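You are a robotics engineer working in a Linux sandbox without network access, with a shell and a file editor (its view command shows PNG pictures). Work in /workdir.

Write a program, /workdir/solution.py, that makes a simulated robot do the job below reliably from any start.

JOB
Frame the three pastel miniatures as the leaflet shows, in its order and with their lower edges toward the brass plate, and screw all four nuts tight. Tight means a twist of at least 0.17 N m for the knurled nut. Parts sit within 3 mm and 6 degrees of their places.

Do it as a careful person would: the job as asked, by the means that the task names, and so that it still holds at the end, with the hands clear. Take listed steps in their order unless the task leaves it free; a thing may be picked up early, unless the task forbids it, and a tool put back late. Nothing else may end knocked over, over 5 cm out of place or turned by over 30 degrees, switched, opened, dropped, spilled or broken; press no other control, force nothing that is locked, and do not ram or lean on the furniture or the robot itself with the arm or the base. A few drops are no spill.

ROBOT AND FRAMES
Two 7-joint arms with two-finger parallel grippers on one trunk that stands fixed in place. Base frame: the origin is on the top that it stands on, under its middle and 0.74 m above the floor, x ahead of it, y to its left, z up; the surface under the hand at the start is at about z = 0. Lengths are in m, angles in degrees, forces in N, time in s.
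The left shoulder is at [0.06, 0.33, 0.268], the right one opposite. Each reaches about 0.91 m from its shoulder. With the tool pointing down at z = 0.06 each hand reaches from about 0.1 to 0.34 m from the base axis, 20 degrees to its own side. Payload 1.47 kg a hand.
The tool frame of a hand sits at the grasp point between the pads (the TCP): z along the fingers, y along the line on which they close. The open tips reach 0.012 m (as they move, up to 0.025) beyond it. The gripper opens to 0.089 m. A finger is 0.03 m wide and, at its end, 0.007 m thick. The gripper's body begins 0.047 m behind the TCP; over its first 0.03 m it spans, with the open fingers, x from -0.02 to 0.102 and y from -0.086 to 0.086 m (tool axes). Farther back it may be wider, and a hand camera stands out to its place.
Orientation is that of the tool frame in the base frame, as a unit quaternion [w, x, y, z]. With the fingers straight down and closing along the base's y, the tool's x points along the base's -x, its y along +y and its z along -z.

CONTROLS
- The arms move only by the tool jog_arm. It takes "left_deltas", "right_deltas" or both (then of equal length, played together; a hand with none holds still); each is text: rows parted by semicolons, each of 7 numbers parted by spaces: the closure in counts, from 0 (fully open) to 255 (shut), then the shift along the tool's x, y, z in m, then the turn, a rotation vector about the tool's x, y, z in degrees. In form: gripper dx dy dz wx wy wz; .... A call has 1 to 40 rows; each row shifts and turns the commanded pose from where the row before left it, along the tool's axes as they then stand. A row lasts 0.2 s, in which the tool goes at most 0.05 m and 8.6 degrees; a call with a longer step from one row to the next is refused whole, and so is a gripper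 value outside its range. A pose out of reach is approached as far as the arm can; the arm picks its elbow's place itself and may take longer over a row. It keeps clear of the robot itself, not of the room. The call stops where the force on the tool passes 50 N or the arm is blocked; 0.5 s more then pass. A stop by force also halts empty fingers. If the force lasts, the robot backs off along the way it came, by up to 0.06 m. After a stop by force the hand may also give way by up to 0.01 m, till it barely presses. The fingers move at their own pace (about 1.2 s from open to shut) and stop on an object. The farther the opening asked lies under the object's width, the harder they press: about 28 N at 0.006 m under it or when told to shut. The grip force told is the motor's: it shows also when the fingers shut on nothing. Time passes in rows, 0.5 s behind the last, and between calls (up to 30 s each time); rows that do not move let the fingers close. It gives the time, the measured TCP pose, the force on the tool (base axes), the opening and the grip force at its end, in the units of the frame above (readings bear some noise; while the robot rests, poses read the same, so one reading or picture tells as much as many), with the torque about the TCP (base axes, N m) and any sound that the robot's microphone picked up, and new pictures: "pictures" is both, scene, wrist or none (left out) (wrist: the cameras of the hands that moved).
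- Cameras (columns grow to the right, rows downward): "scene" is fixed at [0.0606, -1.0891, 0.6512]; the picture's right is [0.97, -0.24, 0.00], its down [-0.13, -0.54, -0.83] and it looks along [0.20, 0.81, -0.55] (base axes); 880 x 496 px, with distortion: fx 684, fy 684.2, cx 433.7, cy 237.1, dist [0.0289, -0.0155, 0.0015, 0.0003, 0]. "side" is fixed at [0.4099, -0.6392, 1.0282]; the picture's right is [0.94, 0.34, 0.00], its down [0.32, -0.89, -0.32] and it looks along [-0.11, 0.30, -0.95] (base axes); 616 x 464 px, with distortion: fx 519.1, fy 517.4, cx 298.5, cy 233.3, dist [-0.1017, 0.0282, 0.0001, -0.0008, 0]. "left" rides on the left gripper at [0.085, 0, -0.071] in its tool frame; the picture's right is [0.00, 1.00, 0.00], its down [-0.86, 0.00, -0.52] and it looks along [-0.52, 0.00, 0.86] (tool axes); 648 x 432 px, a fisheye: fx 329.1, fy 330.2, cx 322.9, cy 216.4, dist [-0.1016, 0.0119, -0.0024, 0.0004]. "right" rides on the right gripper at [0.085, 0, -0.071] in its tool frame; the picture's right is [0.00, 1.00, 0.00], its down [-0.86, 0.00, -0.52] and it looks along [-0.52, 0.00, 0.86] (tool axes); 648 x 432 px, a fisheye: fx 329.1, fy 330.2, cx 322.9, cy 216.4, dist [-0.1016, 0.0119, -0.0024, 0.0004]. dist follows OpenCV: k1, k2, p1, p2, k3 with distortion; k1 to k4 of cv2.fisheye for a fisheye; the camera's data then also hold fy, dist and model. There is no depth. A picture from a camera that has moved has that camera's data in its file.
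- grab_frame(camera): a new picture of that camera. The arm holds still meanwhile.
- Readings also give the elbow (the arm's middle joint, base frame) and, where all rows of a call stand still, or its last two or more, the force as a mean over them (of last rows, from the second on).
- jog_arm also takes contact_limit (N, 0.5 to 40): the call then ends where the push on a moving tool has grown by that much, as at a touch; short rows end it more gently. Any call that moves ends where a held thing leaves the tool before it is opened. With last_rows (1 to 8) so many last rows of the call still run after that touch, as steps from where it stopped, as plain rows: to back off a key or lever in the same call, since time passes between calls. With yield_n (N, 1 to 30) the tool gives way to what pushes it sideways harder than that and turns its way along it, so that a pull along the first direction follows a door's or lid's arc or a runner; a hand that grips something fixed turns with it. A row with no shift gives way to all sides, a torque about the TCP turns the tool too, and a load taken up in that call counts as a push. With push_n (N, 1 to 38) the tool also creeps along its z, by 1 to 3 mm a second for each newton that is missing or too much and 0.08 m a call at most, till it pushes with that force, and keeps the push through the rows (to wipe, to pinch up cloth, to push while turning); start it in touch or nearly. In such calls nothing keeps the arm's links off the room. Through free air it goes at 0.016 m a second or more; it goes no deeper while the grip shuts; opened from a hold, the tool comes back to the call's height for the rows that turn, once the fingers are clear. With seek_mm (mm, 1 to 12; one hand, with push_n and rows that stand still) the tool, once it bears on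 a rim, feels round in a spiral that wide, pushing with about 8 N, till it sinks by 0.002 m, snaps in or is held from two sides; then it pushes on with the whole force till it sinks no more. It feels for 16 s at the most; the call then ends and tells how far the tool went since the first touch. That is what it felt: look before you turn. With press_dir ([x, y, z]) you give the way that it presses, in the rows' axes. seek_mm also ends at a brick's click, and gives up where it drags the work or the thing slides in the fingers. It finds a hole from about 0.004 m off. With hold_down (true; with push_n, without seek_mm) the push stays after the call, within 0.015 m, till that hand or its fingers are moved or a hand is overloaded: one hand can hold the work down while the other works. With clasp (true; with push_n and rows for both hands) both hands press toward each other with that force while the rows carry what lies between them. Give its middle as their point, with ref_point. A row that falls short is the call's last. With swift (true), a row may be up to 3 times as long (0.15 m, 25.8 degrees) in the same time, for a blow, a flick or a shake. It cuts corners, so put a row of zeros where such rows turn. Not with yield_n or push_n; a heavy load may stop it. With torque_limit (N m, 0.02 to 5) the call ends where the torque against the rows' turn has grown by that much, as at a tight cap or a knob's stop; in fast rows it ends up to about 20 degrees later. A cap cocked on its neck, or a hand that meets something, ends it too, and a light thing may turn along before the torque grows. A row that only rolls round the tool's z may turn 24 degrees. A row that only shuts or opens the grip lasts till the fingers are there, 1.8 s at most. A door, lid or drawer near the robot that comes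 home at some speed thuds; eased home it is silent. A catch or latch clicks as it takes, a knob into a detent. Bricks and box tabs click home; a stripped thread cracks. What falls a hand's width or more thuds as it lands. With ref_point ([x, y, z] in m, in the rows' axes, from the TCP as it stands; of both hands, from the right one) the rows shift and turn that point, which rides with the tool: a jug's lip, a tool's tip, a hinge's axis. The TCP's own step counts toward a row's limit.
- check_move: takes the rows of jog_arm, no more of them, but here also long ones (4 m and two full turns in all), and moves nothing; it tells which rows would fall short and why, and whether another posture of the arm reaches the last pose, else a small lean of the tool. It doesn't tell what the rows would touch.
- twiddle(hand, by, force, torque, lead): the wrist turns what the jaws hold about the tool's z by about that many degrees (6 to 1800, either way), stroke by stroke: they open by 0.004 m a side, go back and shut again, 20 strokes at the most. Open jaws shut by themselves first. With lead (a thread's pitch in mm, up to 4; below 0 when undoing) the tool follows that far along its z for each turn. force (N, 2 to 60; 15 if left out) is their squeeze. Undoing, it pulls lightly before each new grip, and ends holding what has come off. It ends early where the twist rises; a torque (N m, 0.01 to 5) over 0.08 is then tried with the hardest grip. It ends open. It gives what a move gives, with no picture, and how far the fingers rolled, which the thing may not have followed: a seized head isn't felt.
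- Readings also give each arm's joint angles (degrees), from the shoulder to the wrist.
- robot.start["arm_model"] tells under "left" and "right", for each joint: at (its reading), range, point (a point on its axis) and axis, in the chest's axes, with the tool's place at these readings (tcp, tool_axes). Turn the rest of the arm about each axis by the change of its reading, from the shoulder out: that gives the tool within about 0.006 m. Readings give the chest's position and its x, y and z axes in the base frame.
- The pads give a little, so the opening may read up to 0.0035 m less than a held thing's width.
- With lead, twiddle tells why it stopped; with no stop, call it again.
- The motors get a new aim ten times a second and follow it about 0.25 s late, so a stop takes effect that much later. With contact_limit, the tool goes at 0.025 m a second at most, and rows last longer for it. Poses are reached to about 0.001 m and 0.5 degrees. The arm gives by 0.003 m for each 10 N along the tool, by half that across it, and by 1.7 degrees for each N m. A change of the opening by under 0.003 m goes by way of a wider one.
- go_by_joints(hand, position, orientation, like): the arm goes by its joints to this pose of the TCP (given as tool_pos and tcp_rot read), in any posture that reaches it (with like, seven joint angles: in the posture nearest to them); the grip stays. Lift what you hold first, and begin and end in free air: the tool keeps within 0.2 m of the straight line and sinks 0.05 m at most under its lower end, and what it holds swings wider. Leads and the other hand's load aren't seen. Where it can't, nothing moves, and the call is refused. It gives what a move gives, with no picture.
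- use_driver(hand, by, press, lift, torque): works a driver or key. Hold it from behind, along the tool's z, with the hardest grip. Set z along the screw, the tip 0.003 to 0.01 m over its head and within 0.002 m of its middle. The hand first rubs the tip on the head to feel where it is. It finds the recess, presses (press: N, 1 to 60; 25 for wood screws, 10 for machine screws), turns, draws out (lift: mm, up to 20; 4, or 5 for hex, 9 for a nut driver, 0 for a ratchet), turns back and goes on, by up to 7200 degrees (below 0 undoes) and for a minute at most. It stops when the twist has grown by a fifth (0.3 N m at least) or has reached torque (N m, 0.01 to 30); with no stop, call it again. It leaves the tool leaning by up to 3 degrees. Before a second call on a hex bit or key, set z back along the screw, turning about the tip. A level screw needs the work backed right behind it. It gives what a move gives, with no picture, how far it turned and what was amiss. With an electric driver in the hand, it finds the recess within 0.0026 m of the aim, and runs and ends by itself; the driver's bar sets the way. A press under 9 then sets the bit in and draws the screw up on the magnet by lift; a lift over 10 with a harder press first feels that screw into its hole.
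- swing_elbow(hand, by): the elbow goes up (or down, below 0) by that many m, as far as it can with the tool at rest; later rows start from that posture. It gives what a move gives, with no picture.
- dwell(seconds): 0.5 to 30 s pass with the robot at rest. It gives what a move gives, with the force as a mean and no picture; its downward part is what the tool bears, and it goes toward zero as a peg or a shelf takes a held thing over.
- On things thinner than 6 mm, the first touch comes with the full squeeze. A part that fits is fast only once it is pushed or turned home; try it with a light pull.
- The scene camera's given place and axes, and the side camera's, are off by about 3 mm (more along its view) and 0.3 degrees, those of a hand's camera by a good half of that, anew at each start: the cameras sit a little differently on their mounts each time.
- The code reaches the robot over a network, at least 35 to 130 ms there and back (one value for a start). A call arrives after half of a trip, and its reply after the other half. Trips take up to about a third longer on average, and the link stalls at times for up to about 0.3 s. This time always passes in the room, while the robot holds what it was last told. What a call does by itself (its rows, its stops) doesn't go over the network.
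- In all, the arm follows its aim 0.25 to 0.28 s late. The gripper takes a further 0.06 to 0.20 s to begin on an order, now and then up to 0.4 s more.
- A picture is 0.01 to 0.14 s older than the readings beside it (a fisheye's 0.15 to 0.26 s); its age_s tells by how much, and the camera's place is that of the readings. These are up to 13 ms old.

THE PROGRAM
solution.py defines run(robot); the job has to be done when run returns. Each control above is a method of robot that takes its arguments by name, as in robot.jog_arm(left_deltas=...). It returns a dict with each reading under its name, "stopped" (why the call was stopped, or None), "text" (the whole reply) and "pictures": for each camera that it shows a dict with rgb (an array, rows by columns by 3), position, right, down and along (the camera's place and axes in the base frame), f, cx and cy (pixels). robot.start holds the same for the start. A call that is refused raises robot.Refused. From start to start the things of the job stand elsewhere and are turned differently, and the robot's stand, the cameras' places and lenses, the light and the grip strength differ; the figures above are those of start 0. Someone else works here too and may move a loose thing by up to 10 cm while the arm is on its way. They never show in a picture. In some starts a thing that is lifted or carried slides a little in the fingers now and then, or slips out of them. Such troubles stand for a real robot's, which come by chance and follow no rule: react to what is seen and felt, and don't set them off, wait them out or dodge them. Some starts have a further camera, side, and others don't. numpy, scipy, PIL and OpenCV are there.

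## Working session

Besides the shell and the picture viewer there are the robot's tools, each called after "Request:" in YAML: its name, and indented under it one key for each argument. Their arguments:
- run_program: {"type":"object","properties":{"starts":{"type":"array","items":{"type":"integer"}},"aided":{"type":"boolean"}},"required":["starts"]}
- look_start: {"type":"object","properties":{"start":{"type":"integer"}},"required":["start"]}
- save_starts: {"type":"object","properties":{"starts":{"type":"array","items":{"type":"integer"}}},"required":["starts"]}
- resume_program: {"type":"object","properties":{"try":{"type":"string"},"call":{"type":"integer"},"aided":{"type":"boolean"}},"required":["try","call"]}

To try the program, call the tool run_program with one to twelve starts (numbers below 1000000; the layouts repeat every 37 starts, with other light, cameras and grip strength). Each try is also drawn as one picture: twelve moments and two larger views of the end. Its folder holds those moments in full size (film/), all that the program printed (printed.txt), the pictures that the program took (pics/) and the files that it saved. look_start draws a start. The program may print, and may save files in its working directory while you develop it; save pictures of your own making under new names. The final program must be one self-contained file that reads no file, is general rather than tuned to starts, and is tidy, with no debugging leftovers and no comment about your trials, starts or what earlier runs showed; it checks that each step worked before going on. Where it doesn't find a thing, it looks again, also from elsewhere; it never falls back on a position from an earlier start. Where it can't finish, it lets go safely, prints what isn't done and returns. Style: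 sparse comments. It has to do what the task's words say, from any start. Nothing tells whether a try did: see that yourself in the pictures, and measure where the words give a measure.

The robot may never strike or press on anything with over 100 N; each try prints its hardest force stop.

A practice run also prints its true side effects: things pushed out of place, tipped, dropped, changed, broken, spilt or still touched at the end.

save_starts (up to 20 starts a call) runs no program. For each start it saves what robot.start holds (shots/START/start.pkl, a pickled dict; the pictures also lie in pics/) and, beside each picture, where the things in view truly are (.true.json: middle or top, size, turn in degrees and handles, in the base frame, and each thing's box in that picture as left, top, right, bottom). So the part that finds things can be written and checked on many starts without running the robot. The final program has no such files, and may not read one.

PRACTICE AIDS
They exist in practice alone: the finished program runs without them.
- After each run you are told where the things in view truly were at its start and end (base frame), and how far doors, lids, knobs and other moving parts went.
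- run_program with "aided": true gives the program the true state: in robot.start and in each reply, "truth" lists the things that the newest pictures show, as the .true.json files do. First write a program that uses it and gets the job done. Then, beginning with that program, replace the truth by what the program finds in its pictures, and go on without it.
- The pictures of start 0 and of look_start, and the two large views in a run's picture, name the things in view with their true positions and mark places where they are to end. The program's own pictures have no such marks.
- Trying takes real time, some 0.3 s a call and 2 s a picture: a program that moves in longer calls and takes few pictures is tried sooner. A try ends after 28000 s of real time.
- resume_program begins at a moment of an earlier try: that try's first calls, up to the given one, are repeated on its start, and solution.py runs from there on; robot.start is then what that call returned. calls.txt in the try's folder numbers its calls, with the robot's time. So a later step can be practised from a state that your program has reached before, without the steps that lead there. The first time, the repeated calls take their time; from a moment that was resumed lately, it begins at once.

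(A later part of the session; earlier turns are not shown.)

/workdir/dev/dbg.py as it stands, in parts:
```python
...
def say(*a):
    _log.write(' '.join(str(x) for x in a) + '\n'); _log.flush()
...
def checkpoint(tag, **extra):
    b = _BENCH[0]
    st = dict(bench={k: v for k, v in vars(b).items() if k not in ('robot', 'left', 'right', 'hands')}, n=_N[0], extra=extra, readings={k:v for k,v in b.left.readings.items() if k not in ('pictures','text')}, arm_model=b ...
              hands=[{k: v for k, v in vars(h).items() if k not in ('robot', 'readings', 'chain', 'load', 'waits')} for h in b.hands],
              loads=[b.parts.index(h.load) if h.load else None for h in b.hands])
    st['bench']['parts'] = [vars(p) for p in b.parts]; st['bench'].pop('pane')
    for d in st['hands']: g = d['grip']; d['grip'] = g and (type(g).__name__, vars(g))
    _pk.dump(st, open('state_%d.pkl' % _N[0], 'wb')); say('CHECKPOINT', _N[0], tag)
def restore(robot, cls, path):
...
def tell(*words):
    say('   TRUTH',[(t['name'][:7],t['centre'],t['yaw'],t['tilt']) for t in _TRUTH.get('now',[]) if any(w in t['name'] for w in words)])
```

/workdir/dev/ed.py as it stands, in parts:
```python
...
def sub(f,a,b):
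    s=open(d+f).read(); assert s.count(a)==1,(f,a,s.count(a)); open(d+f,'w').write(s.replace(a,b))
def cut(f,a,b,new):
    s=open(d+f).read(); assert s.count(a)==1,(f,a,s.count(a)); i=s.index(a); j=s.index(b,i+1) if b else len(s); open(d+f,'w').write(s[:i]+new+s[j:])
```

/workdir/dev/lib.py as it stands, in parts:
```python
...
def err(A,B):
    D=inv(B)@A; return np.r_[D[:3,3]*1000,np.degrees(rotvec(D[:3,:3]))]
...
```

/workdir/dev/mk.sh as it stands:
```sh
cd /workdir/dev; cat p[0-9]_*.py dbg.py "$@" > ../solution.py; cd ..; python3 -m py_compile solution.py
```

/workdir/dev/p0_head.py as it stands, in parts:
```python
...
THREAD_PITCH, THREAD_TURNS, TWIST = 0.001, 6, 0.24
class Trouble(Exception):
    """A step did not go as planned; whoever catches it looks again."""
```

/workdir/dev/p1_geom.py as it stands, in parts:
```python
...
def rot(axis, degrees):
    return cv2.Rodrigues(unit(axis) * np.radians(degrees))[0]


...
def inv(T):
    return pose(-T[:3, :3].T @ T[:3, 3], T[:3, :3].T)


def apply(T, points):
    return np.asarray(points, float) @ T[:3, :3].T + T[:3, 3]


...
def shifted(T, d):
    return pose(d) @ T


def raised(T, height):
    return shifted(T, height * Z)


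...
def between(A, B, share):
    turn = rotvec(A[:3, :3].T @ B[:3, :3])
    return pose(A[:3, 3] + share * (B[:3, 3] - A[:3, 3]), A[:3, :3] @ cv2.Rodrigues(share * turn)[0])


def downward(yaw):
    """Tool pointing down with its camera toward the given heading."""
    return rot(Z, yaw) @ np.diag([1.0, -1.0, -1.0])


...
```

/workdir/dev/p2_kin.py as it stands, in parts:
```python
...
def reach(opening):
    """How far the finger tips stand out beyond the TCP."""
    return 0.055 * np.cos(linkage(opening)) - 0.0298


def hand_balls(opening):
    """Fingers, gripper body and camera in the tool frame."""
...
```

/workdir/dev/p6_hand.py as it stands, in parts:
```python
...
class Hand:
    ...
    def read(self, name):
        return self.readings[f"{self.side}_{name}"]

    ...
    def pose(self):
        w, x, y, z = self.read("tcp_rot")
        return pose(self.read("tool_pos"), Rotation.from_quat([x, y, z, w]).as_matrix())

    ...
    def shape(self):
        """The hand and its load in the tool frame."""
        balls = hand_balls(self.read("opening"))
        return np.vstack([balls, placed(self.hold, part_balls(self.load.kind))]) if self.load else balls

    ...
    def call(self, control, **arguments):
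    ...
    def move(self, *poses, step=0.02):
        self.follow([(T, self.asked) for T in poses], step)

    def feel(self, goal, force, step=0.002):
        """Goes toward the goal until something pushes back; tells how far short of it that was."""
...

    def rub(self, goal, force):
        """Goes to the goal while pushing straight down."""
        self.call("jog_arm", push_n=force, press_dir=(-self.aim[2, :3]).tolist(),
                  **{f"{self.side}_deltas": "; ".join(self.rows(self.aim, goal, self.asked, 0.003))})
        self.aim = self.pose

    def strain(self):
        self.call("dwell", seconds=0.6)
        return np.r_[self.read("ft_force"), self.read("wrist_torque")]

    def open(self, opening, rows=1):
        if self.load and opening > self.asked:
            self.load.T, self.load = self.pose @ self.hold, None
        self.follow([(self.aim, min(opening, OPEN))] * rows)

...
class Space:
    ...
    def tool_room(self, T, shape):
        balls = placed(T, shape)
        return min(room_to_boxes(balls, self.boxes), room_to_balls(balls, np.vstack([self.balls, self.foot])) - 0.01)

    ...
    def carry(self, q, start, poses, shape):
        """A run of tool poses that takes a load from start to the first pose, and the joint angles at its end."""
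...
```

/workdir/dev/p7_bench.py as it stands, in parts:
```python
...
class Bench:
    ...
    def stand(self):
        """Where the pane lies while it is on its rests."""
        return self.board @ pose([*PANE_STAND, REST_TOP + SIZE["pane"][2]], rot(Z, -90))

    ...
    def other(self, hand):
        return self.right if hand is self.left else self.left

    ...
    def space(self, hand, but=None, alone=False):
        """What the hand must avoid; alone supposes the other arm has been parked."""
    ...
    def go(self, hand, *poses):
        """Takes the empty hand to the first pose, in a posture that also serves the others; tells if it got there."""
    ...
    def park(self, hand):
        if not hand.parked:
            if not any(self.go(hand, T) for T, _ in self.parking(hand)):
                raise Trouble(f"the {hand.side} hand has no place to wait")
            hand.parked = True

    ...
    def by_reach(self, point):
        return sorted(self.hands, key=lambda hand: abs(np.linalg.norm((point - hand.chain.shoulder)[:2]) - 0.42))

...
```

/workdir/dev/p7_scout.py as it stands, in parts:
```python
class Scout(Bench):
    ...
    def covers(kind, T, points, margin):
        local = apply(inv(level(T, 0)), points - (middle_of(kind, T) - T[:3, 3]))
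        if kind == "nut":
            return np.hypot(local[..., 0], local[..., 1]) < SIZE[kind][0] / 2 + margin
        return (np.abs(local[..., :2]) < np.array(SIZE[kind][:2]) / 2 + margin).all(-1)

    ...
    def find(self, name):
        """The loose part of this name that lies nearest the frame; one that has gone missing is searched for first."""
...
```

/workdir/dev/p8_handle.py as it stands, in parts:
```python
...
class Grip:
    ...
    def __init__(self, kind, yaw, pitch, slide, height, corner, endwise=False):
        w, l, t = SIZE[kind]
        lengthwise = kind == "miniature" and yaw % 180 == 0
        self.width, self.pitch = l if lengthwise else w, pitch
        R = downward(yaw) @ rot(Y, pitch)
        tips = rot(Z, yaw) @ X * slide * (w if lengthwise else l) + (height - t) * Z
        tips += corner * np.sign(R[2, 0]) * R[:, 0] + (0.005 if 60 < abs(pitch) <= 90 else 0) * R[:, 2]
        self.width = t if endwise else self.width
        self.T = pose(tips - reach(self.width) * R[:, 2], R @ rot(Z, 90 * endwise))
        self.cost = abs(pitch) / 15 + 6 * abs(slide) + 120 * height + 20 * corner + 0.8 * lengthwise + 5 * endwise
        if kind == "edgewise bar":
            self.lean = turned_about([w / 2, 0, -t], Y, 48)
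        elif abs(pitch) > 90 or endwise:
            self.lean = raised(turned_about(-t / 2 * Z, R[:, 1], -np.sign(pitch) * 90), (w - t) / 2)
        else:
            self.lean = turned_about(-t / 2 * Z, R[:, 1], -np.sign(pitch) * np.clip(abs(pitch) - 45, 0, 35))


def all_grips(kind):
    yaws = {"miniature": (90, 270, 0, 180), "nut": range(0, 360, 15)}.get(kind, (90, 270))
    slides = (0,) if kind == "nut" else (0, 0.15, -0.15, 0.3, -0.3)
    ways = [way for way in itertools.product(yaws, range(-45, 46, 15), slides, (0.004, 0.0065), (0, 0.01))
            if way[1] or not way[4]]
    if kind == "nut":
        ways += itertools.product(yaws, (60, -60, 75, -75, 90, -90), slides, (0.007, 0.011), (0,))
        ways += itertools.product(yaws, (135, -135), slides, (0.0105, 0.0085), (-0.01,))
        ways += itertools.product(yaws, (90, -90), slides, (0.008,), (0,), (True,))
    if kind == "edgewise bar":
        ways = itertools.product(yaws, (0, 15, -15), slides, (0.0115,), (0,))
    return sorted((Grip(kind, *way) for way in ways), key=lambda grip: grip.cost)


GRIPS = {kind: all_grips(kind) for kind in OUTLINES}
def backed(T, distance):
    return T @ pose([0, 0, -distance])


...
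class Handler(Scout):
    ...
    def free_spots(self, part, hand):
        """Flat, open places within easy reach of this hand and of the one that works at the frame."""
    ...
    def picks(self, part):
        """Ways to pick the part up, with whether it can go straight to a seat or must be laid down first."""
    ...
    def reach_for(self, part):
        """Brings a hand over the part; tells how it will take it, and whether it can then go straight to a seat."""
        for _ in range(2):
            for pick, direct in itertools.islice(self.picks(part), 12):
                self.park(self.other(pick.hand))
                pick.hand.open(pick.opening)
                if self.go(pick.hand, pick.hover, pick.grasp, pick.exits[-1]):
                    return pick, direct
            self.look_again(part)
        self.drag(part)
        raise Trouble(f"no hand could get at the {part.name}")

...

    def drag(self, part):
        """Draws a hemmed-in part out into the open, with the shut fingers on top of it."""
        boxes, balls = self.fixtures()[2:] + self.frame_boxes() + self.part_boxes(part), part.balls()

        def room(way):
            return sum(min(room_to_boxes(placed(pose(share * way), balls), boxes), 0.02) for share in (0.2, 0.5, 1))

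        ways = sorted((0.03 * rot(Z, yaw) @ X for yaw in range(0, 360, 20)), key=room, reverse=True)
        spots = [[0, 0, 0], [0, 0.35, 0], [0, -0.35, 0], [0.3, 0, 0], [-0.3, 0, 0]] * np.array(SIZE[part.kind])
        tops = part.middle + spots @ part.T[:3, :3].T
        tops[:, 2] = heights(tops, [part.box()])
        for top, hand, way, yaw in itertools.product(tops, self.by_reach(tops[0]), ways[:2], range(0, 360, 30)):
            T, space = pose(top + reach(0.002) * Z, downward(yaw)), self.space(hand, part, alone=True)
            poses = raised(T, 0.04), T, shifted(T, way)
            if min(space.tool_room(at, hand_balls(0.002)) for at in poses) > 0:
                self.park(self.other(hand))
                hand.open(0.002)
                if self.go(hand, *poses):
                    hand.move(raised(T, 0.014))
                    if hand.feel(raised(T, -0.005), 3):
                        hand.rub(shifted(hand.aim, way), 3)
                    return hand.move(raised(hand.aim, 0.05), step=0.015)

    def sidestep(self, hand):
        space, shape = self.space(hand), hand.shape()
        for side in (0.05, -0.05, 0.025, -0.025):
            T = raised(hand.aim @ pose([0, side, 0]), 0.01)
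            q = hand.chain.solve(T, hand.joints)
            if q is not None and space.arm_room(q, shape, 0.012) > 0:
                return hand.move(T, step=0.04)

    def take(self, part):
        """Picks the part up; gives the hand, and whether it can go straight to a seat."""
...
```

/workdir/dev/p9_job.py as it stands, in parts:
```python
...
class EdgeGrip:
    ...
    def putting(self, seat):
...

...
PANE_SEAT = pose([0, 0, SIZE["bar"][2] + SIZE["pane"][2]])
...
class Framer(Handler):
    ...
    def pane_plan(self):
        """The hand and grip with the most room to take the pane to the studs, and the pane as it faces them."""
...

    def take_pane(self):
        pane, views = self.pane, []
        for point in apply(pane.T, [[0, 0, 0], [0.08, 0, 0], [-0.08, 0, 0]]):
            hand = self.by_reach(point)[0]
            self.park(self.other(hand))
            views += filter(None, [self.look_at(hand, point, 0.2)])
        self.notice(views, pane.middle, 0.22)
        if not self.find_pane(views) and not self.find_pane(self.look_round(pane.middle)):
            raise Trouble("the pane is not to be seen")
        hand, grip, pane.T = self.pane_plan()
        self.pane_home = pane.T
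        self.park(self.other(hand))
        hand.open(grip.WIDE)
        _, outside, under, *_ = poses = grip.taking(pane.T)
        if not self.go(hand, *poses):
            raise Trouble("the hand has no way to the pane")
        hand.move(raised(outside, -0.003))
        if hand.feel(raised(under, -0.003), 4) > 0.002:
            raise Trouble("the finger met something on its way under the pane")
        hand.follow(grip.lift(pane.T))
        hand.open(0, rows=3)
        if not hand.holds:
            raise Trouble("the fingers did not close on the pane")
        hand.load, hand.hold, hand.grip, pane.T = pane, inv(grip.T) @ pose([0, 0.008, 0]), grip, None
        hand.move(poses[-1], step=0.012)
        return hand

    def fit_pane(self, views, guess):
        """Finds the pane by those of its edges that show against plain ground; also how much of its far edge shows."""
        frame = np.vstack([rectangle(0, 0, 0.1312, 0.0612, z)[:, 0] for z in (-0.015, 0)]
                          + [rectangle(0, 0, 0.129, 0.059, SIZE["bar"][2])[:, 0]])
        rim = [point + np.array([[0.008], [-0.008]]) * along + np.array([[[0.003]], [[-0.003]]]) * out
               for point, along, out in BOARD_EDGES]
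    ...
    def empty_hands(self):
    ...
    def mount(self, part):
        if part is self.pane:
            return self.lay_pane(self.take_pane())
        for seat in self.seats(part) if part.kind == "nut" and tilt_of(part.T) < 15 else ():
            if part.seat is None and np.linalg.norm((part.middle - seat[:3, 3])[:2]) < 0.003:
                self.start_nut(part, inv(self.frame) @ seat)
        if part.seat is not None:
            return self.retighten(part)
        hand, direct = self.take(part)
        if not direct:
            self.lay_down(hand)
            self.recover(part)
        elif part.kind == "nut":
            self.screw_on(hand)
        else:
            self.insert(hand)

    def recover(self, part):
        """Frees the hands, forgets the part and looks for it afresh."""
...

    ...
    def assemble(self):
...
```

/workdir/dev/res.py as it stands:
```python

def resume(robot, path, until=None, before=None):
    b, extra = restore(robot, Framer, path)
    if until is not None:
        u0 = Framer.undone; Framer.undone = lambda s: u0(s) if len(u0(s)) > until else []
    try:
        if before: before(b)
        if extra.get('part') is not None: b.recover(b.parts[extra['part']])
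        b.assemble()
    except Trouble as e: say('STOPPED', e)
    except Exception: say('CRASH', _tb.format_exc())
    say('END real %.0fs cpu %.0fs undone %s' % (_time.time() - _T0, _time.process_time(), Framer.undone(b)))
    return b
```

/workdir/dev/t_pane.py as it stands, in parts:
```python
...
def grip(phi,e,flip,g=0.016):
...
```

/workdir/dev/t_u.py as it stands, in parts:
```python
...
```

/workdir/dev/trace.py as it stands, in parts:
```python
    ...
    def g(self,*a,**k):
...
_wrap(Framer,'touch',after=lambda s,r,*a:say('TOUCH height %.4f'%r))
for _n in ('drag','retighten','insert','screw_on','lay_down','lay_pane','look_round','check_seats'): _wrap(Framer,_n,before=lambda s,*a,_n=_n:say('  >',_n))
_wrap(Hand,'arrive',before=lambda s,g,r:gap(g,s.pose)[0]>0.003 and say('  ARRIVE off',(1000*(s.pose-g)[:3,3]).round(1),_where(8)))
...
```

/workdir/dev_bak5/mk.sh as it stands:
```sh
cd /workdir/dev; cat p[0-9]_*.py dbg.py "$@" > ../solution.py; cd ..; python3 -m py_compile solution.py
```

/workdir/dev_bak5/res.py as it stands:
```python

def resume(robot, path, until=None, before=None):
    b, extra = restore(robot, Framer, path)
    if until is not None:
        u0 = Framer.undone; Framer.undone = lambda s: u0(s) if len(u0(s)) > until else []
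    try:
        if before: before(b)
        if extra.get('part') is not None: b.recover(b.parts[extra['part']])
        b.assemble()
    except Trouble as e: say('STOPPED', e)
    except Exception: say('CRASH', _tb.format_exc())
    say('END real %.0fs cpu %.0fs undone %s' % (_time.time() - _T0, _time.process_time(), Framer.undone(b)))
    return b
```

Request:
resume_program:
  try: "030_start57"
  call: 46
  aided: true

```text
start 57: the program ran to its end; ended at 154 s after 59 calls; force stops 0; side effects: none; picture: runs/032_start57/film.png
truly, at the start (base frame, m): sunset miniature middle [0.214, -0.391, 0.013], turned -2.0 degrees; birch miniature middle [0.289, -0.284, 0.016], turned -50.0 degrees; moonlight miniature middle [0.275, -0.078, 0.016], turned 153.0 degrees; spacer bar middle [0.143, -0.582, 0.007], turned -167.0 degrees; spacer bar middle [0.393, -0.56, 0.017], turned 162.0 degrees; acrylic pane middle [0.373, 0.025, 0.04], turned 0.0 degrees; knurled nut middle [0.464, -0.555, 0.018], turned -54.0 degrees; knurled nut middle [0.213, -0.583, 0.012], turned 41.0 degrees; knurled nut middle [0.483, -0.506, 0.018], turned -151.0 degrees; knurled nut middle [0.236, -0.513, 0.018], turned -70.0 degrees; leaflet middle [0.643, -0.242, 0.133], turned -89.0 degrees; frame back middle [0.428, -0.25, 0.03], turned -90.0 degrees; framing work board middle [0.373, -0.25, 0.019], turned -90.0 degrees
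truly, at the end (base frame, m): sunset miniature middle [0.213, -0.391, 0.013], turned -2.0 degrees; birch miniature middle [0.292, -0.281, 0.016], turned -50.0 degrees; moonlight miniature middle [0.275, -0.078, 0.016], turned 153.0 degrees; spacer bar middle [0.143, -0.582, 0.007], turned -167.0 degrees; spacer bar middle [0.393, -0.56, 0.017], turned 162.0 degrees; acrylic pane middle [0.373, 0.025, 0.04], turned 0.0 degrees; knurled nut middle [0.464, -0.555, 0.018], turned -54.0 degrees; knurled nut middle [0.213, -0.583, 0.012], turned 41.0 degrees; knurled nut middle [0.483, -0.506, 0.018], turned -151.0 degrees; knurled nut middle [0.236, -0.513, 0.018], turned -70.0 degrees; framing work board middle [0.373, -0.25, 0.019], turned -90.0 degrees; frame back middle [0.428, -0.25, 0.03], turned -90.0 degrees; leaflet middle [0.643, -0.242, 0.133], turned -89.0 degrees
```

```bash
cd /workdir; grep -E "BIRCH|TRY|Error|TOUCH|_call<run|call<run|<run" runs/032_start57/log.txt | grep -v -E "go_|view|follow" | cut -c1-170
```

```text
BIRCH [0.289, -0.284, 0.016] -50.0
    r jog #53 77s [ 0.2896 -0.2845  0.0457] o0.0013 F [0.5, -0.8, 0.2]  TOUCH  feel<run<<module>
TRY 0.002 0 0 10 short 0.0045849285583488344 way [0.0153 0.0129 0.    ]
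BIRCH [0.289, -0.284, 0.016] -50.0
    r jog #63 92s [ 0.2911 -0.2813  0.0496] o0.0011 F [0.1, 0.4, 1.0]  TOUCH  feel<run<<module>
TRY 0.002 25 0 6 short 0.0044518951478575985 way [-0.0153 -0.0129 -0.    ]
BIRCH [0.289, -0.284, 0.016] -50.0
    r jog #73 107s [ 0.2906 -0.2863  0.0456] o0.0011 F [-0.4, -0.1, 1.5]  TOUCH  feel<run<<module>
TRY 0.002 0 25 6 short 0.003410222980042503 way [0.0153 0.0129 0.    ]
BIRCH [0.289, -0.284, 0.016] -50.0
    r jog #82 120s [ 0.2881 -0.2832  0.0459] o0.0253 F [-0.9, -0.5, 1.0]  TOUCH  feel<run<<module>
TRY 0.025 0 0 6 short 0.004311476609404043 way [-0.0153 -0.0129 -0.    ]
BIRCH [0.289, -0.284, 0.016] -50.0
    r jog #91 132s [ 0.3132 -0.3129  0.0402] o0.0453 F [0.0, 0.8, -0.3]  TOUCH  feel<run<<module>
TRY 0.045 0 9 6 short 0.003991868692878139 way [0.0153 0.0129 0.    ]
BIRCH [0.292, -0.281, 0.016] -50.0
    r jog #100 145s [ 0.2925 -0.2811  0.0457] o0.0028 F [0.4, 0.1, 1.0]  TOUCH  feel<run<<module>
TRY 0.002 0 0 3 short 0.0045849285583488344 way [-0.0153 -0.0129 -0.    ]
BIRCH [0.292, -0.281, 0.016] -50.0
```

```bash
cd /workdir/dev; python3 - <<'E'
from ed import *
cut('p8_handle.py','    def drag(','    def sidestep(','')
sub('p8_handle.py','        self.drag(part)\n','')
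cut('p6_hand.py','    def rub(','    def strain(','')
sub('p8_handle.py','''    if kind == "nut":
        ways += itertools.product(yaws, (60,''','''    if kind != "nut":
        ways += itertools.product(yaws, (0,), (0.43, -0.43, 0.52, -0.52), (0.004,), (0,))
    else:
        ways += itertools.product(yaws, (60,''')
sub('p9_job.py','''    def take_pane(self):
        pane, views = self.pane, []
''','''    def measure_pane(self):
        pane, views = self.pane, []
''')
sub('p9_job.py','''            raise Trouble("the pane is not to be seen")
        hand, grip, pane.T = self.pane_plan()
''','''            raise Trouble("the pane is not to be seen")

    def slide_pane(self, to):
        """Pushes the pane along its rests till its middle lies this far from theirs."""
        x, now, _ = apply(inv(self.stand), self.pane.middle)
        side = np.sign(now - to)
        for hand, yaw in itertools.product(self.by_reach(self.pane.middle), (0, 180)) if abs(now - to) > 0.008 else ():
            start, end = (self.stand @ pose([x, y + 0.068 * side, reach(0.002) - 0.009], downward(yaw))
                          for y in (now + 0.012 * side, to))
            self.park(self.other(hand))
            hand.open(0.002)
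            if self.space(hand).tool_room(start, hand.shape()) > 0.002 and self.go(hand, raised(start, 0.04), start, end):
                if hand.feel(start, 4) or hand.feel(end, 6):
                    raise Trouble("the pane does not slide on its rests")
                hand.move(between(end, start, 0.3), raised(start, 0.05), step=0.01)
                self.pane.T = shifted(self.pane.T, (to - now) * self.stand[:3, 1])
                return self.measure_pane()

    def take_pane(self):
        pane = self.pane
        self.measure_pane()
        self.slide_pane(0)
        hand, grip, pane.T = self.pane_plan()
''')
sub('p9_job.py','''        hand, direct = self.take(part)
''','''        if self.pane.seat is None and self.covers("pane", self.pane.T, part.middle, 0.03) and not any(self.picks(part)):
            self.slide_pane(-0.025 * np.sign(apply(inv(self.stand), part.middle)[1]))
        hand, direct = self.take(part)
''')
s=open('trace.py').read().replace("('drag',","('slide_pane',"); open('trace.py','w').write(s)
E
python3 t_u.py | head -4
cat > e13.py <<'E'
GRIPS['miniature']=[g for g in GRIPS['miniature'] if abs(g.T[1,3])<0.03 or g.pitch]
def run(robot):
    b=resume(robot, '030_start57/state_148.pkl', 7)
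    try:
        h=b.take_pane(); b.carry(h, *h.grip.putting(b.frame@PANE_SEAT)); b.empty_hands(); b.measure_pane(); tell('pane'); say(err(b.pane.T,b.pane_home))
    except Exception: say(_tb.format_exc())
E
cd ..; sh dev/mk.sh trace.py res.py e13.py
```

```text
[ 0.336 -0.04   0.021] 145.9262078950761 [0.373 0.025 0.042] -179.86221038986636
left 0.0003 0.0025 0 0.054 3.6 [ 0.314 -0.073  0.036] [-0. -0. -1.] [array([-0.  , -0.05, -0.  ]), array([-0.  , -0.07, -0.  ])]
left 0.0003 0.0025 0 0.054 3.6 [ 0.314 -0.073  0.036] [-0. -0. -1.] [array([-0.  , -0.05, -0.  ]), array([-0.  , -0.07, -0.  ])]
left -0.0022 -0.0005 -30 0.054 4.6 [ 0.317 -0.068  0.036] [ 0.28   0.414 -0.866] [array([-0.  , -0.05, -0.  ]), array([-0.  , -0.07, -0.  ])]
```

Request:
resume_program:
  try: "030_start57"
  call: 148
  aided: true

```text
start 57: the program ran to its end; ended at 501 s after 147 calls; force stops 0; side effects: none; picture: runs/033_start57/film.png
truly, at the start (base frame, m): sunset miniature middle [0.214, -0.391, 0.013], turned -2.0 degrees; birch miniature middle [0.289, -0.284, 0.016], turned -50.0 degrees; moonlight miniature middle [0.275, -0.078, 0.016], turned 153.0 degrees; spacer bar middle [0.143, -0.582, 0.007], turned -167.0 degrees; spacer bar middle [0.393, -0.56, 0.017], turned 162.0 degrees; acrylic pane middle [0.373, 0.025, 0.04], turned 0.0 degrees; knurled nut middle [0.464, -0.555, 0.018], turned -54.0 degrees; knurled nut middle [0.213, -0.583, 0.012], turned 41.0 degrees; knurled nut middle [0.483, -0.506, 0.018], turned -151.0 degrees; knurled nut middle [0.236, -0.513, 0.018], turned -70.0 degrees; leaflet middle [0.643, -0.242, 0.133], turned -89.0 degrees; frame back middle [0.428, -0.25, 0.03], turned -90.0 degrees; framing work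 board middle [0.373, -0.25, 0.019], turned -90.0 degrees
truly, at the end (base frame, m): sunset miniature middle [0.432, -0.178, 0.028], turned -90.0 degrees; birch miniature middle [0.433, -0.25, 0.028], turned -90.0 degrees; moonlight miniature middle [0.432, -0.321, 0.028], turned -90.0 degrees; spacer bar middle [0.143, -0.582, 0.007], turned -167.0 degrees; spacer bar middle [0.393, -0.56, 0.017], turned 162.0 degrees; acrylic pane middle [0.372, 0.024, 0.04], turned -2.0 degrees; knurled nut middle [0.464, -0.555, 0.018], turned -54.0 degrees; knurled nut middle [0.213, -0.583, 0.012], turned 40.0 degrees; knurled nut middle [0.483, -0.506, 0.018], turned -151.0 degrees; knurled nut middle [0.236, -0.513, 0.018], turned -70.0 degrees; framing work board middle [0.373, -0.25, 0.019], turned -90.0 degrees; frame back middle [0.428, -0.25, 0.03], turned -90.0 degrees
```

```bash
cd /workdir; grep -v -E "go_|view" runs/033_start57/log.txt | sed -E 's/ +/ /g' | cut -c1-170
```

```text
CHECKPOINT 148 recover moonlight
 r jog #149 220s [ 0.2757 -0.0776 0.0885] o0.0760 F [0.8, 0.9, 0.0] follow<move<withdraw<empty_hands
 r jog #150 222s [ 0.2757 -0.0781 0.1327] o0.0760 F [-0.2, -0.7, -0.2] follow<move<withdraw<empty_hands
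 > look_round
 loose nut[ 464 -555 18] nut[ 483 -506 18] nut[ 211 -583 13]t90 nut[ 236 -513 18] bar[ 393 -560 17] bar[ 145 -590 7] moo[337 -40 16]
MOUNT moonlight
 > slide_pane
 l jog #164 246s [ 0.176 -0.0838 0.1392] o0.0018 F [-0.3, -0.1, -1.0] follow<open<slide_pane
 l jog #166 255s [ 0.3725 -0.0546 0.0587] o0.0018 F [0.1, 0.1, 0.7] feel<slide_pane<mount
 l jog #167 259s [ 0.3727 -0.0184 0.0582] o0.0013 F [0.0, -0.6, 0.3] feel<slide_pane<mount
 l jog #168 262s [ 0.3717 -0.0564 0.108 ] o0.0017 F [-0.1, 0.1, 0.9] follow<move<slide_pane
 loose nut[ 464 -555 18] nut[ 483 -506 18] nut[ 211 -583 13]t90 nut[ 236 -513 18] bar[ 393 -560 17] bar[ 145 -590 7] moo[337 -40 16]
 pane found True off [0.6 0.2 0. ] yaw -180/0 tilt 0/0
 r jog #190 303s [-0.1498 -0.6942 0.26 ] o0.0672 F [-0.3, 0.1, 0.2] follow<open<reach_for<take
 r jog #196 312s [ 0.2891 -0.0341 0.1261] o0.0672 F [0.3, -0.4, 0.4] follow<move<sidestep<take
 located moonlight off [-0.2 0. -0.5] yaw 146/146 tilt 0/0
 loose nut[ 464 -555 18] nut[ 483 -506 18] nut[ 211 -583 13]t90 nut[ 236 -513 18] bar[ 393 -560 17] bar[ 145 -590 7] moo[337 -40 16]
 r jog #199 315s [ 0.2891 -0.034 0.1261] o0.0672 F [-0.7, -0.6, 0.4] follow<open<take
 r jog #200 317s [ 0.3293 -0.0507 0.0636] o0.0672 F [0.5, 0.3, 0.0] follow<move<take
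 located moonlight off [-0.1 0.3 -0.5] yaw 146/146 tilt 0/0
 r jog #203 319s [ 0.3296 -0.0503 0.0622] o0.0672 F [-0.4, 0.5, -0.4] follow<move<take
 r jog #204 322s [ 0.331 -0.0495 0.0371] o0.0672 F [-0.7, -0.1, 0.2] feel<take<mount
 r jog #205 324s [ 0.331 -0.0495 0.0372] o0.0538 F [0.1, -0.6, -0.4] follow<open<take
 r jog #206 327s [ 0.3307 -0.0619 0.1115] o0.0538 F [-0.2, 0.6, 0.4] follow<move<take
TOOK moonlight right 0 1.4 True
 > insert
 r jog #207 333s [ 0.4444 -0.3223 0.1049] o0.0538 F [-0.5, 0.3, -0.9] follow<move<carry<line_up
 gauged moonlight [-0.2 -0.1 -0.76 0. -0. 0. ] off [-0.5 0.4 0.6] yaw -90/-90 tilt 0/0
 r jog #210 336s [ 0.4438 -0.3223 0.063 ] o0.0538 F [-0.8, 0.9, -0.1] follow<move<line_up<insert
 gauged moonlight [ 0. -0.3 -0.24 0. 0. 0. ] off [-1.1 0. -0.2] yaw -90/-90 tilt 0/0
 r jog #213 339s [ 0.4449 -0.3219 0.0558] o0.0538 F [-0.6, 0.0, 0.1] follow<move<line_up<insert
 r jog #214 341s [ 0.4438 -0.3214 0.0491] o0.0538 F [-0.1, 0.0, 0.7] TOUCH feel<insert<mount
 r jog #215 343s [ 0.444 -0.3213 0.049 ] o0.0538 F [1.1, -0.8, 6.2] press<insert<mount
 r jog #216 344s [ 0.4438 -0.3213 0.049 ] o0.0538 F [0.9, -0.8, 4.4] follow<move<insert
 r jog #217 345s [ 0.4437 -0.3214 0.049 ] o0.0610 F [0.3, -0.9, 0.4] follow<open<let_go<insert
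 r jog #218 347s [ 0.4428 -0.3212 0.1314] o0.0610 F [0.3, -0.1, 0.3] follow<move<let_go<insert
 ARRIVE off [-1.2 0.1 -3.1] follow<move<let_go<insert<mount
 > check_seats
CHECKPOINT 221 mounted moonlight
END real 165s cpu 11s undone []
 loose nut[ 464 -555 18] nut[ 483 -506 18] nut[ 211 -583 13]t90 nut[ 236 -513 18] bar[ 393 -560 17] bar[ 145 -590 7]
 pane found True off [ 0.3 -0.2 0. ] yaw -180/0 tilt 0/0
 > slide_pane
 l jog #244 394s [0.4333 0.03 0.1643] o0.0017 F [-0.3, -0.3, -0.8] follow<open<slide_pane
 l jog #246 404s [0.3717 0.1354 0.0574] o0.0017 F [0.1, -1.2, -0.2] feel<slide_pane<take_pane
 l jog #247 409s [0.3728 0.0928 0.0576] o0.0015 F [0.0, 0.8, 0.2] feel<slide_pane<take_pane
 l jog #248 411s [0.371 0.1344 0.1075] o0.0017 F [-0.1, -0.5, -0.2] follow<move<slide_pane
 loose nut[ 464 -555 18] nut[ 483 -506 18] nut[ 211 -583 13]t90 nut[ 236 -513 18] bar[ 393 -560 17] bar[ 145 -590 7]
 pane found True off [ 0. -0.3 0. ] yaw 179/-1 tilt 0/0
 l jog #268 446s [ 0.4313 -0.0006 0.1638] o0.0563 F [0.4, 0.0, -0.2] follow<open<take_pane
 l jog #270 449s [ 0.3645 -0.0633 0.0744] o0.0563 F [0.4, 0.3, -0.5] follow<move<take_pane
 l jog #271 454s [ 0.3749 -0.0316 0.0591] o0.0563 F [0.9, -0.2, -0.2] feel<take_pane<run
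 l jog #272 460s [ 0.3699 -0.0422 0.069 ] o0.0127 F [-0.4, -0.3, 0.0] follow<take_pane<run
 l jog #273 461s [ 0.3701 -0.0421 0.0689] o0.0038 F [0.6, -0.3, 0.0] follow<open<take_pane
 l jog #274 463s [ 0.3694 -0.0413 0.1492] o0.0038 F [-0.1, -0.2, -2.0] follow<move<take_pane
TOOK pane left 20
CHECKPOINT 274 pane held
 l jog #275 466s [ 0.3661 -0.249 0.1249] o0.0038 F [0.5, 0.0, -2.1] follow<move<carry<run
 l jog #276 467s [ 0.3663 -0.2489 0.1258] o0.0038 F [0.0, -0.3, -1.7] follow<move<empty_hands<run
 l jog #277 470s [ 0.3688 -0.0494 0.1521] o0.0038 F [0.1, -0.6, -2.0] follow<move<carry<put_pane_back
 l jog #278 472s [ 0.3696 -0.049 0.0726] o0.0038 F [-0.4, -0.5, -2.0] follow<move<put_pane_back<empty_hands
 l jog #279 479s [ 0.3674 -0.0642 0.0743] o0.0566 F [0.9, -0.7, -0.2] follow<put_pane_back<empty_hands<run
 l jog #280 480s [ 0.3594 -0.0853 0.0852] o0.0566 F [0.1, 0.6, -0.4] follow<move<withdraw<empty_hands
 l jog #281 482s [ 0.3587 -0.0852 0.1299] o0.0566 F [-0.8, -0.7, 0.5] follow<move<withdraw<empty_hands
 ARRIVE off [ 3.5 -0.2 -0.5] swing<go<look_at<measure_pane<run<<module>
 loose nut[ 464 -555 18] nut[ 483 -506 18] nut[ 211 -583 13]t90 nut[ 236 -513 18] bar[ 393 -560 17] bar[ 145 -590 7]
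 pane found True off [-0.2 -0.3 0. ] yaw -2/-2 tilt 0/0
 TRUTH [('acrylic', [0.372, 0.024, 0.04], -2.0, 0)]
[-0.26 5.91 0. -0. 0. -1.17]
```

```bash
cd /workdir; grep CHECKPOINT runs/030_start48/log.txt | tr '\n' ';'; grep CHECKPOINT runs/030_start70/log.txt | tr '\n' ';'
```

```text
CHECKPOINT 51 surveyed;CHECKPOINT 81 mounted sunset;CHECKPOINT 111 mounted birch;CHECKPOINT 141 mounted moonlight;CHECKPOINT 171 mounted bar;CHECKPOINT 201 mounted bar;CHECKPOINT 217 pane held;CHECKPOINT 257 mounted pane;CHECKPOINT 293 mounted nut;CHECKPOINT 324 recover nut;CHECKPOINT 333 moved nut;CHECKPOINT 348 recover nut;CHECKPOINT 393 mounted nut;CHECKPOINT 429 mounted nut;CHECKPOINT 465 mounted nut;CHECKPOINT 51 surveyed;CHECKPOINT 81 mounted sunset;CHECKPOINT 97 recover birch;CHECKPOINT 136 mounted birch;CHECKPOINT 166 mounted moonlight;CHECKPOINT 196 mounted bar;CHECKPOINT 226 mounted bar;CHECKPOINT 242 pane held;CHECKPOINT 281 mounted pane;CHECKPOINT 317 mounted nut;CHECKPOINT 353 mounted nut;CHECKPOINT 389 mounted nut;CHECKPOINT 425 mounted nut;
```

```bash
cd /workdir; cat > dev/e15.py <<'E'
def run(robot):
    b,_=restore(robot,Framer,'030_start48/state_141.pkl')
    try:
        for k in range(5):
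            p=b.find('bar'); h,_=b.take(p)
            spot=b.free_spots(p,h)[0]; done=False
            for yaw in range(0,360,30):
                for sign in (1,-1):
                    P=raised(pose(spot[:3,3],rot(Z,yaw)),0.028+0.003*k)@pose(R=rot(Y,sign*(70+3*k))); T=P@inv(h.hold)
                    sp=b.space(h)
                    if not done and sp.tool_room(T,h.shape())>0.006 and sp.carry(h.joints,h.aim,[raised(T,0.05),T],h.shape()):
                        b.carry(h,raised(T,0.05),T); h.move(T); h.open(0.04,rows=3); h.move(backed(h.aim,0.04),raised(backed(h.aim,0.04),0.06)); done=True
            say('DROPPED',done); b.recover(p); tell('spacer')
            if any(p.kind=='edgewise bar' for p in b.parts) or any('spacer' in t['name'] and 60<t['tilt']<120 for t in _TRUTH['now']): break
        checkpoint('edgewise')
        u0=Framer.undone; Framer.undone=lambda s:u0(s) if len(u0(s))>3 else []
        t0=Handler.tighten; first=[1]
        def t(s,hand,nut,turns):
            if first:
                first.pop(); hand.call("twiddle", hand=hand.side, by=400.0, force=15, torque=TWIST, lead=1.0)
                hand.aim, hand.asked = hand.pose, hand.read("opening"); raise Trouble('injected')
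            return t0(s,hand,nut,turns)
        Handler.tighten=t
        b.assemble()
    except Exception: say(_tb.format_exc())
E
sh dev/mk.sh trace.py res.py e15.py
```

```text
(no output)
```

Request:
resume_program:
  try: "030_start48"
  call: 141
  aided: true

```text
start 48: the program ran to its end; ended at 877 s after 324 calls; force stops 0; side effects: none; picture: runs/034_start48/film.png
truly, at the start (base frame, m): sunset miniature middle [0.295, -0.221, 0.016], turned 101.0 degrees; birch miniature middle [0.38, 0.523, 0.016], turned -137.0 degrees; moonlight miniature middle [0.385, 0.332, 0.016], turned 69.0 degrees; spacer bar middle [0.409, -0.035, 0.017], turned 103.0 degrees; spacer bar middle [0.25, -0.113, 0.017], turned 2.0 degrees; acrylic pane middle [0.373, 0.425, 0.04], turned 0.0 degrees; knurled nut middle [0.292, -0.013, 0.018], turned 167.0 degrees; knurled nut middle [0.181, -0.125, 0.008], turned -83.0 degrees; knurled nut middle [0.209, -0.017, 0.012], turned 90.0 degrees; knurled nut middle [0.198, 0.113, 0.008], turned 118.0 degrees; frame back middle [0.428, 0.15, 0.03], turned -90.0 degrees; framing work board middle [0.373, 0.15, 0.019], turned -90.0 degrees; leaflet middle [0.641, 0.155, 0.133], turned -90.0 degrees
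truly, at the end (base frame, m): sunset miniature middle [0.432, 0.221, 0.028], turned -90.0 degrees; birch miniature middle [0.432, 0.15, 0.028], turned -90.0 degrees; moonlight miniature middle [0.432, 0.078, 0.028], turned -90.0 degrees; spacer bar middle [0.428, 0.031, 0.032], turned 90.0 degrees; spacer bar middle [0.427, 0.268, 0.031], turned 90.0 degrees; acrylic pane middle [0.428, 0.149, 0.04], turned 90.0 degrees; knurled nut middle [0.383, 0.269, 0.05], turned 146.0 degrees; knurled nut middle [0.165, -0.126, 0.008], turned -81.0 degrees; knurled nut middle [0.209, -0.017, 0.012], turned 90.0 degrees; knurled nut middle [0.198, 0.113, 0.008], turned 118.0 degrees; framing work board middle [0.373, 0.15, 0.019], turned -90.0 degrees; frame back middle [0.428, 0.15, 0.03], turned -90.0 degrees; leaflet middle [0.641, 0.155, 0.133], turned -90.0 degrees
Trying again: injected.
```

```bash
cd /workdir; grep -v -E "go_|view|jog #" runs/034_start48/log.txt | sed -E 's/ +/ /g' | cut -c1-200
```

```text
 located bar off [-0.4 0.4 -0.5] yaw -77/103 tilt 0/0
 loose nut[292 -12 18] nut[ 181 -125 8] nut[209 -17 13]t94 nut[198 113 8] bar[409 -35 17] bar[ 250 -113 17]
 located bar off [-0.2 0.2 -0.5] yaw -77/103 tilt 0/0
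TOOK bar left 0 0.5 True
DROPPED False
CHECKPOINT 156 recover bar
 > lay_down
 gauged bar [ 0.03 -0.81 0.31 -0.52 0.01 -0. ] off [ 0.2 -0.7 -0.4] yaw 45/-135 tilt 1/0
 > look_round
 loose nut[293 -13 18] nut[ 181 -125 8] nut[209 -16 13]t91 nut[198 113 8] bar[ 251 -112 17] bar[ 88 -190 7]
 TRUTH [('spacer ', [0.088, -0.19, 0.007], -135.0, 0), ('spacer ', [0.25, -0.113, 0.017], 2.0, 0)]
 located bar off [-0.3 -0.1 -0.5] yaw 2/2 tilt 0/0
 loose nut[292 -13 18] nut[ 181 -125 8] nut[210 -16 12]t90 nut[198 113 8] bar[ 250 -113 17] bar[ 88 -190 7]
 located bar off [-0.1 -0.1 -0.5] yaw 2/2 tilt 0/0
TOOK bar left 0 0.5 True
DROPPED True
CHECKPOINT 194 recover bar
 > look_round
 loose nut[292 -13 18] nut[ 181 -125 8] nut[207 -15 11]t90 nut[198 113 8] bar[ 88 -190 7] bar[ 302 -130 17]
 TRUTH [('spacer ', [0.088, -0.19, 0.007], -135.0, 0), ('spacer ', [0.302, -0.13, 0.017], 180.0, 0)]
 located bar off [-0.7 -0.1 -0.5] yaw -0/180 tilt 0/0
 loose nut[292 -13 18] nut[208 -16 10]t96 nut[198 113 8] bar[ 88 -190 7] bar[ 301 -130 17] nut[ 165 -125 8]
 located bar off [-0.5 -0.1 -0.5] yaw -0/180 tilt 0/0
TOOK bar left 0 0.5 True
DROPPED False
CHECKPOINT 219 recover bar
 > lay_down
 gauged bar [-0.02 -0.64 0.06 -0.56 -0.01 -0.15] off [-0.5 -0.6 -0.7] yaw -0/180 tilt 1/0
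 > look_round
 loose nut[292 -13 18] nut[209 -17 13]t88 nut[198 113 8] bar[ 88 -190 7] nut[ 165 -125 8] bar[ 289 -130 17]
 TRUTH [('spacer ', [0.088, -0.19, 0.007], -135.0, 0), ('spacer ', [0.288, -0.13, 0.017], -180.0, 0)]
 located bar off [ 0. -0.1 -0.5] yaw 0/-180 tilt 0/0
 loose nut[292 -13 18] nut[209 -17 13]t88 nut[198 113 8] bar[ 88 -190 7] nut[ 165 -125 8] bar[ 288 -130 17]
 located bar off [ 0.2 -0.1 -0.5] yaw 0/-180 tilt 0/0
TOOK bar left 0 0.5 True
DROPPED False
CHECKPOINT 251 recover bar
 > lay_down
 gauged bar [-0.03 0.5 -0.48 -0.59 -0. -0.04] off [-0.2 -1.1 0. ] yaw -0/-180 tilt 1/0
 > look_round
 loose nut[292 -13 18] nut[209 -16 11]t89 nut[198 113 8] bar[ 88 -190 7] nut[ 165 -126 8] bar[ 288 -129 17]
 TRUTH [('spacer ', [0.088, -0.19, 0.007], -135.0, 0), ('spacer ', [0.288, -0.129, 0.017], 180.0, 0)]
 located bar off [-0.4 -0.7 -0.5] yaw 0/180 tilt 0/0
 loose nut[292 -13 18] nut[209 -16 11]t89 nut[198 113 8] bar[ 88 -190 7] nut[ 165 -126 8] bar[ 288 -130 17]
 located bar off [-0.2 -0.6 -0.5] yaw -0/180 tilt 0/0
TOOK bar left 0 0.5 True
DROPPED False
CHECKPOINT 283 recover bar
 > lay_down
 gauged bar [-0.03 -0.18 -0.55 -0.59 -0.01 -0.03] off [-0.1 -0.8 -0. ] yaw -0/180 tilt 1/0
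 > look_round
 loose nut[292 -13 18] nut[209 -16 12]t89 nut[198 113 8] bar[ 88 -190 7] nut[ 165 -125 8] bar[ 288 -131 17]
 TRUTH [('spacer ', [0.088, -0.19, 0.007], -135.0, 0), ('spacer ', [0.288, -0.13, 0.017], 180.0, 0)]
CHECKPOINT 300 edgewise
MOUNT bar
 located bar off [-0.1 -0.9 -0.5] yaw -0/180 tilt 0/0
 loose nut[292 -13 18] nut[209 -17 12]t91 nut[198 113 8] bar[ 88 -190 7] nut[ 165 -125 8] bar[ 288 -131 17]
 located bar off [ 0.1 -0.8 -0.5] yaw -0/180 tilt 0/0
TOOK bar left 0 0.5 True
 > insert
 gauged bar [ 0. -0.1 0.03 -0.82 0.05 -0.05] off [-0.5 -0.5 -0.4] yaw -90/90 tilt 1/0
 gauged bar [-0. 0.03 -0.04 -0.11 0.03 -0.01] off [-0.5 0.3 -0.5] yaw -90/90 tilt 0/1
 ARRIVE off [-2.8 0.9 -2.2] follow<move<let_go<insert<mount
 > check_seats
CHECKPOINT 330 mounted bar
MOUNT bar
 located bar off [ 0.1 -0.1 -0.5] yaw 45/-135 tilt 0/0
 loose nut[292 -13 18] nut[209 -17 12]t91 nut[198 113 8] bar[ 88 -190 6] nut[ 166 -126 8]
 located bar off [ 0.3 -0.1 -0.5] yaw 45/-135 tilt 0/0
TOOK bar left 0 0.5 True
 > insert
 gauged bar [-0. -0.74 0. -0.93 -0.02 -0.1 ] off [-0.9 -0.3 -0.1] yaw -90/90 tilt 1/0
 gauged bar [-0.02 -0.05 -0.03 -0.06 -0.03 -0.05] off [-0. -0.5 -0. ] yaw -90/90 tilt 0/1
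 ARRIVE off [-1.5 0.8 -2.7] follow<open<let_go<insert<mount
 ARRIVE off [-1.9 0.2 -3.1] follow<move<let_go<insert<mount
 > check_seats
CHECKPOINT 360 mounted bar
MOUNT pane
 loose nut[292 -13 18] nut[209 -17 12]t91 nut[198 113 8] nut[ 166 -126 8]
 pane found True off [-0.4 0.1 0. ] yaw 180/0 tilt 0/0
 > slide_pane
TOOK pane left -10
CHECKPOINT 376 pane held
 > lay_pane
 watched [-1.59 -3.19 -0.47 -0.48 -0.7 1.56] off [-0.8 1.4 -0.1] yaw -88/92 tilt 12/12
 watched [-0.03 -0.22 -0.14 -0.26 -0.41 -0.24] off [-1.1 1.4 0.2] yaw -90/90 tilt 12/12
HOOKED True
TOUCH height -0.0002
CHECKPOINT 414 mounted pane
MOUNT nut
 located nut off [0.3 0.3 0. ] yaw -90/167 tilt 0/0
 loose nut[292 -13 18] nut[210 -16 13]t91 nut[198 113 8] nut[ 166 -126 8]
 located nut off [0.2 0.2 0. ] yaw -90/167 tilt 0/0
TOOK nut left 0 0.5 True
 > screw_on
 gauged nut [ 0.16 0.08 0.23 -0.02 -0.33 -0. ] off [ 0.4 -0.3 0.8] yaw -90/167 tilt 0/0
 gauged nut [-0.02 -0. -0.02 -0.01 0.03 0. ] off [0. 0.2 0.9] yaw -90/167 tilt 0/0
 l twi #442 711s [0.3831 0.2689 0.0736] o0.0379 F [0.0, 0.2, 0.0] {'fingers rolled': 400.0, 'strokes': 3} t<screw_on<mount
TROUBLE in screw_on injected
PRINT Trying again: injected.
CHECKPOINT 442 recover nut
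MOUNT nut
 > retighten
TOUCH height 0.0043
 l twi #457 792s [0.3836 0.2688 0.073 ] o0.0377 F [0.2, -0.2, -0.4] {'fingers rolled': 900.0, 'strokes': 6} tighten<t<retighten
 l twi #458 843s [0.3839 0.2687 0.0708] o0.0377 F [-1.1, 0.9, -0.4] {'fingers rolled': 763.0, 'strokes': 5} tighten<t<retighten
 l twi #459 868s [0.3831 0.2678 0.0697] o0.0377 F [-0.6, 0.4, 0.1] the twist at the wrist rose to the torque asked for {'fingers rolled': 124.0, 'strokes': 3} tighten<t<retighten
TOUCH height -0.0005
CHECKPOINT 465 mounted nut
```

```bash
cd /workdir; cat > dev/e15.py <<'E'
def run(robot):
    b,_=restore(robot,Framer,'030_start48/state_141.pkl')
    try:
        for k in range(9):
            p=b.find('bar'); h,_=b.take(p); done=False; sp=b.space(h)
            for up,spot,sign in itertools.product((0.02,0.03,0.04,0.05,0.06),b.free_spots(p,h),(1,-1)):
                P=raised(spot,up)@pose(R=rot(Y,sign*(62+3*(k%5)))); T=P@inv(h.hold)
                if sp.tool_room(T,hand_balls(0.026))>0.003 and sp.carry(h.joints,h.aim,[raised(T,0.05),T],h.shape()):
                    b.carry(h,raised(T,0.05),T); h.move(T); h.open(0.026,rows=3); h.move(backed(h.aim,0.03),raised(backed(h.aim,0.04),0.06)); done=up; break
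            say('DROPPED',done); b.recover(p); tell('spacer')
            if any(p.kind=='edgewise bar' for p in b.parts) or any('spacer' in t['name'] and 60<t['tilt']<120 for t in _TRUTH['now']): break
        checkpoint('edgewise')
        u0=Framer.undone; Framer.undone=lambda s:u0(s) if len(u0(s))>5 else []
        b.assemble()
    except Exception: say(_tb.format_exc())
E
sh dev/mk.sh trace.py res.py e15.py
```

```text
(no output)
```

Request:
resume_program:
  try: "030_start48"
  call: 141
  aided: true

```text
start 48: the program ran to its end; ended at 728 s after 320 calls; force stops 0; side effects: none; picture: runs/035_start48/film.png
truly, at the start (base frame, m): sunset miniature middle [0.295, -0.221, 0.016], turned 101.0 degrees; birch miniature middle [0.38, 0.523, 0.016], turned -137.0 degrees; moonlight miniature middle [0.385, 0.332, 0.016], turned 69.0 degrees; spacer bar middle [0.409, -0.035, 0.017], turned 103.0 degrees; spacer bar middle [0.25, -0.113, 0.017], turned 2.0 degrees; acrylic pane middle [0.373, 0.425, 0.04], turned 0.0 degrees; knurled nut middle [0.292, -0.013, 0.018], turned 167.0 degrees; knurled nut middle [0.181, -0.125, 0.008], turned -83.0 degrees; knurled nut middle [0.209, -0.017, 0.012], turned 90.0 degrees; knurled nut middle [0.198, 0.113, 0.008], turned 118.0 degrees; frame back middle [0.428, 0.15, 0.03], turned -90.0 degrees; framing work board middle [0.373, 0.15, 0.019], turned -90.0 degrees; leaflet middle [0.641, 0.155, 0.133], turned -90.0 degrees
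truly, at the end (base frame, m): sunset miniature middle [0.432, 0.222, 0.028], turned -90.0 degrees; birch miniature middle [0.432, 0.15, 0.028], turned -90.0 degrees; moonlight miniature middle [0.432, 0.078, 0.028], turned -90.0 degrees; spacer bar middle [0.429, 0.032, 0.032], turned 90.0 degrees; spacer bar middle [0.428, 0.268, 0.032], turned -90.0 degrees; acrylic pane middle [0.373, 0.425, 0.04], turned 0.0 degrees; knurled nut middle [0.292, -0.013, 0.018], turned 167.0 degrees; knurled nut middle [0.175, -0.125, 0.008], turned -82.0 degrees; knurled nut middle [0.209, -0.017, 0.012], turned 90.0 degrees; knurled nut middle [0.198, 0.113, 0.008], turned 118.0 degrees; frame back middle [0.428, 0.15, 0.03], turned -90.0 degrees; framing work board middle [0.373, 0.15, 0.019], turned -90.0 degrees; leaflet middle [0.641, 0.155, 0.133], turned -90.0 degrees
```

```bash
cd /workdir; grep -v -E "go_|view|jog #|located|loose|ARRIVE" runs/035_start48/log.txt | sed -E 's/ +/ /g' | cut -c1-200
```

```text
TOOK bar left 0 0.5 True
DROPPED 0.02
CHECKPOINT 160 recover bar
 > look_round
 TRUTH [('spacer ', [0.074, -0.19, 0.007], -178.0, 0), ('spacer ', [0.25, -0.113, 0.017], 2.0, 0)]
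TOOK bar left 0 0.5 True
DROPPED 0.03
CHECKPOINT 188 recover bar
 > look_round
 TRUTH [('spacer ', [0.074, -0.19, 0.007], -178.0, 0), ('spacer ', [0.278, -0.129, 0.017], 0.0, 0)]
TOOK bar left 0 0.5 True
DROPPED 0.02
CHECKPOINT 217 recover bar
 > look_round
 TRUTH [('spacer ', [0.074, -0.19, 0.007], -178.0, 0), ('spacer ', [0.302, -0.13, 0.017], -180.0, 0)]
TOOK bar left 0 0.5 True
DROPPED 0.03
CHECKPOINT 246 recover bar
 > look_round
 TRUTH [('spacer ', [0.074, -0.19, 0.007], -178.0, 0), ('spacer ', [0.302, -0.131, 0.017], 0.0, 0)]
TOOK bar left 0 0.5 True
DROPPED 0.03
CHECKPOINT 275 recover bar
 > look_round
 TRUTH [('spacer ', [0.074, -0.19, 0.007], -178.0, 0), ('spacer ', [0.304, -0.132, 0.017], 179.0, 0)]
TOOK bar left 0 0.5 True
DROPPED 0.02
CHECKPOINT 304 recover bar
 > look_round
 TRUTH [('spacer ', [0.074, -0.19, 0.007], -178.0, 0), ('spacer ', [0.275, -0.13, 0.017], 180.0, 0)]
TOOK bar left 0 0.5 True
DROPPED 0.02
CHECKPOINT 333 recover bar
 > look_round
 TRUTH [('spacer ', [0.074, -0.19, 0.007], -178.0, 0), ('spacer ', [0.301, -0.151, 0.017], 0.0, 0)]
TOOK bar left 0 0.5 True
DROPPED 0.02
CHECKPOINT 362 recover bar
 > look_round
 TRUTH [('spacer ', [0.074, -0.19, 0.007], -178.0, 0), ('spacer ', [0.303, -0.13, 0.017], 180.0, 0)]
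TOOK bar left 0 0.5 True
DROPPED 0.03
CHECKPOINT 391 recover bar
 > look_round
 TRUTH [('spacer ', [0.074, -0.19, 0.007], -178.0, 0), ('spacer ', [0.301, -0.13, 0.017], 0.0, 0)]
CHECKPOINT 401 edgewise
MOUNT bar
TOOK bar left 0 0.5 True
 > insert
 gauged bar [-0. -0.61 -0. -0.81 0.05 0.05] off [-0.2 0.6 -0.3] yaw -90/-90 tilt 1/0
 gauged bar [ 0.01 0.06 -0. -0.03 0.03 -0.02] off [-0.8 0.3 -0.2] yaw -90/-90 tilt 0/1
 > check_seats
CHECKPOINT 431 mounted bar
MOUNT bar
TOOK bar left 0 1.4 True
 > insert
 gauged bar [-0.05 0.12 -0.4 -0.79 0. -0.06] off [-1.4 0.3 -0.1] yaw -90/90 tilt 1/0
 gauged bar [-0.01 -0.04 -0. 0.07 0. -0.01] off [-1.5 -0.1 -0.3] yaw -90/90 tilt 0/1
 > check_seats
CHECKPOINT 461 mounted bar
```

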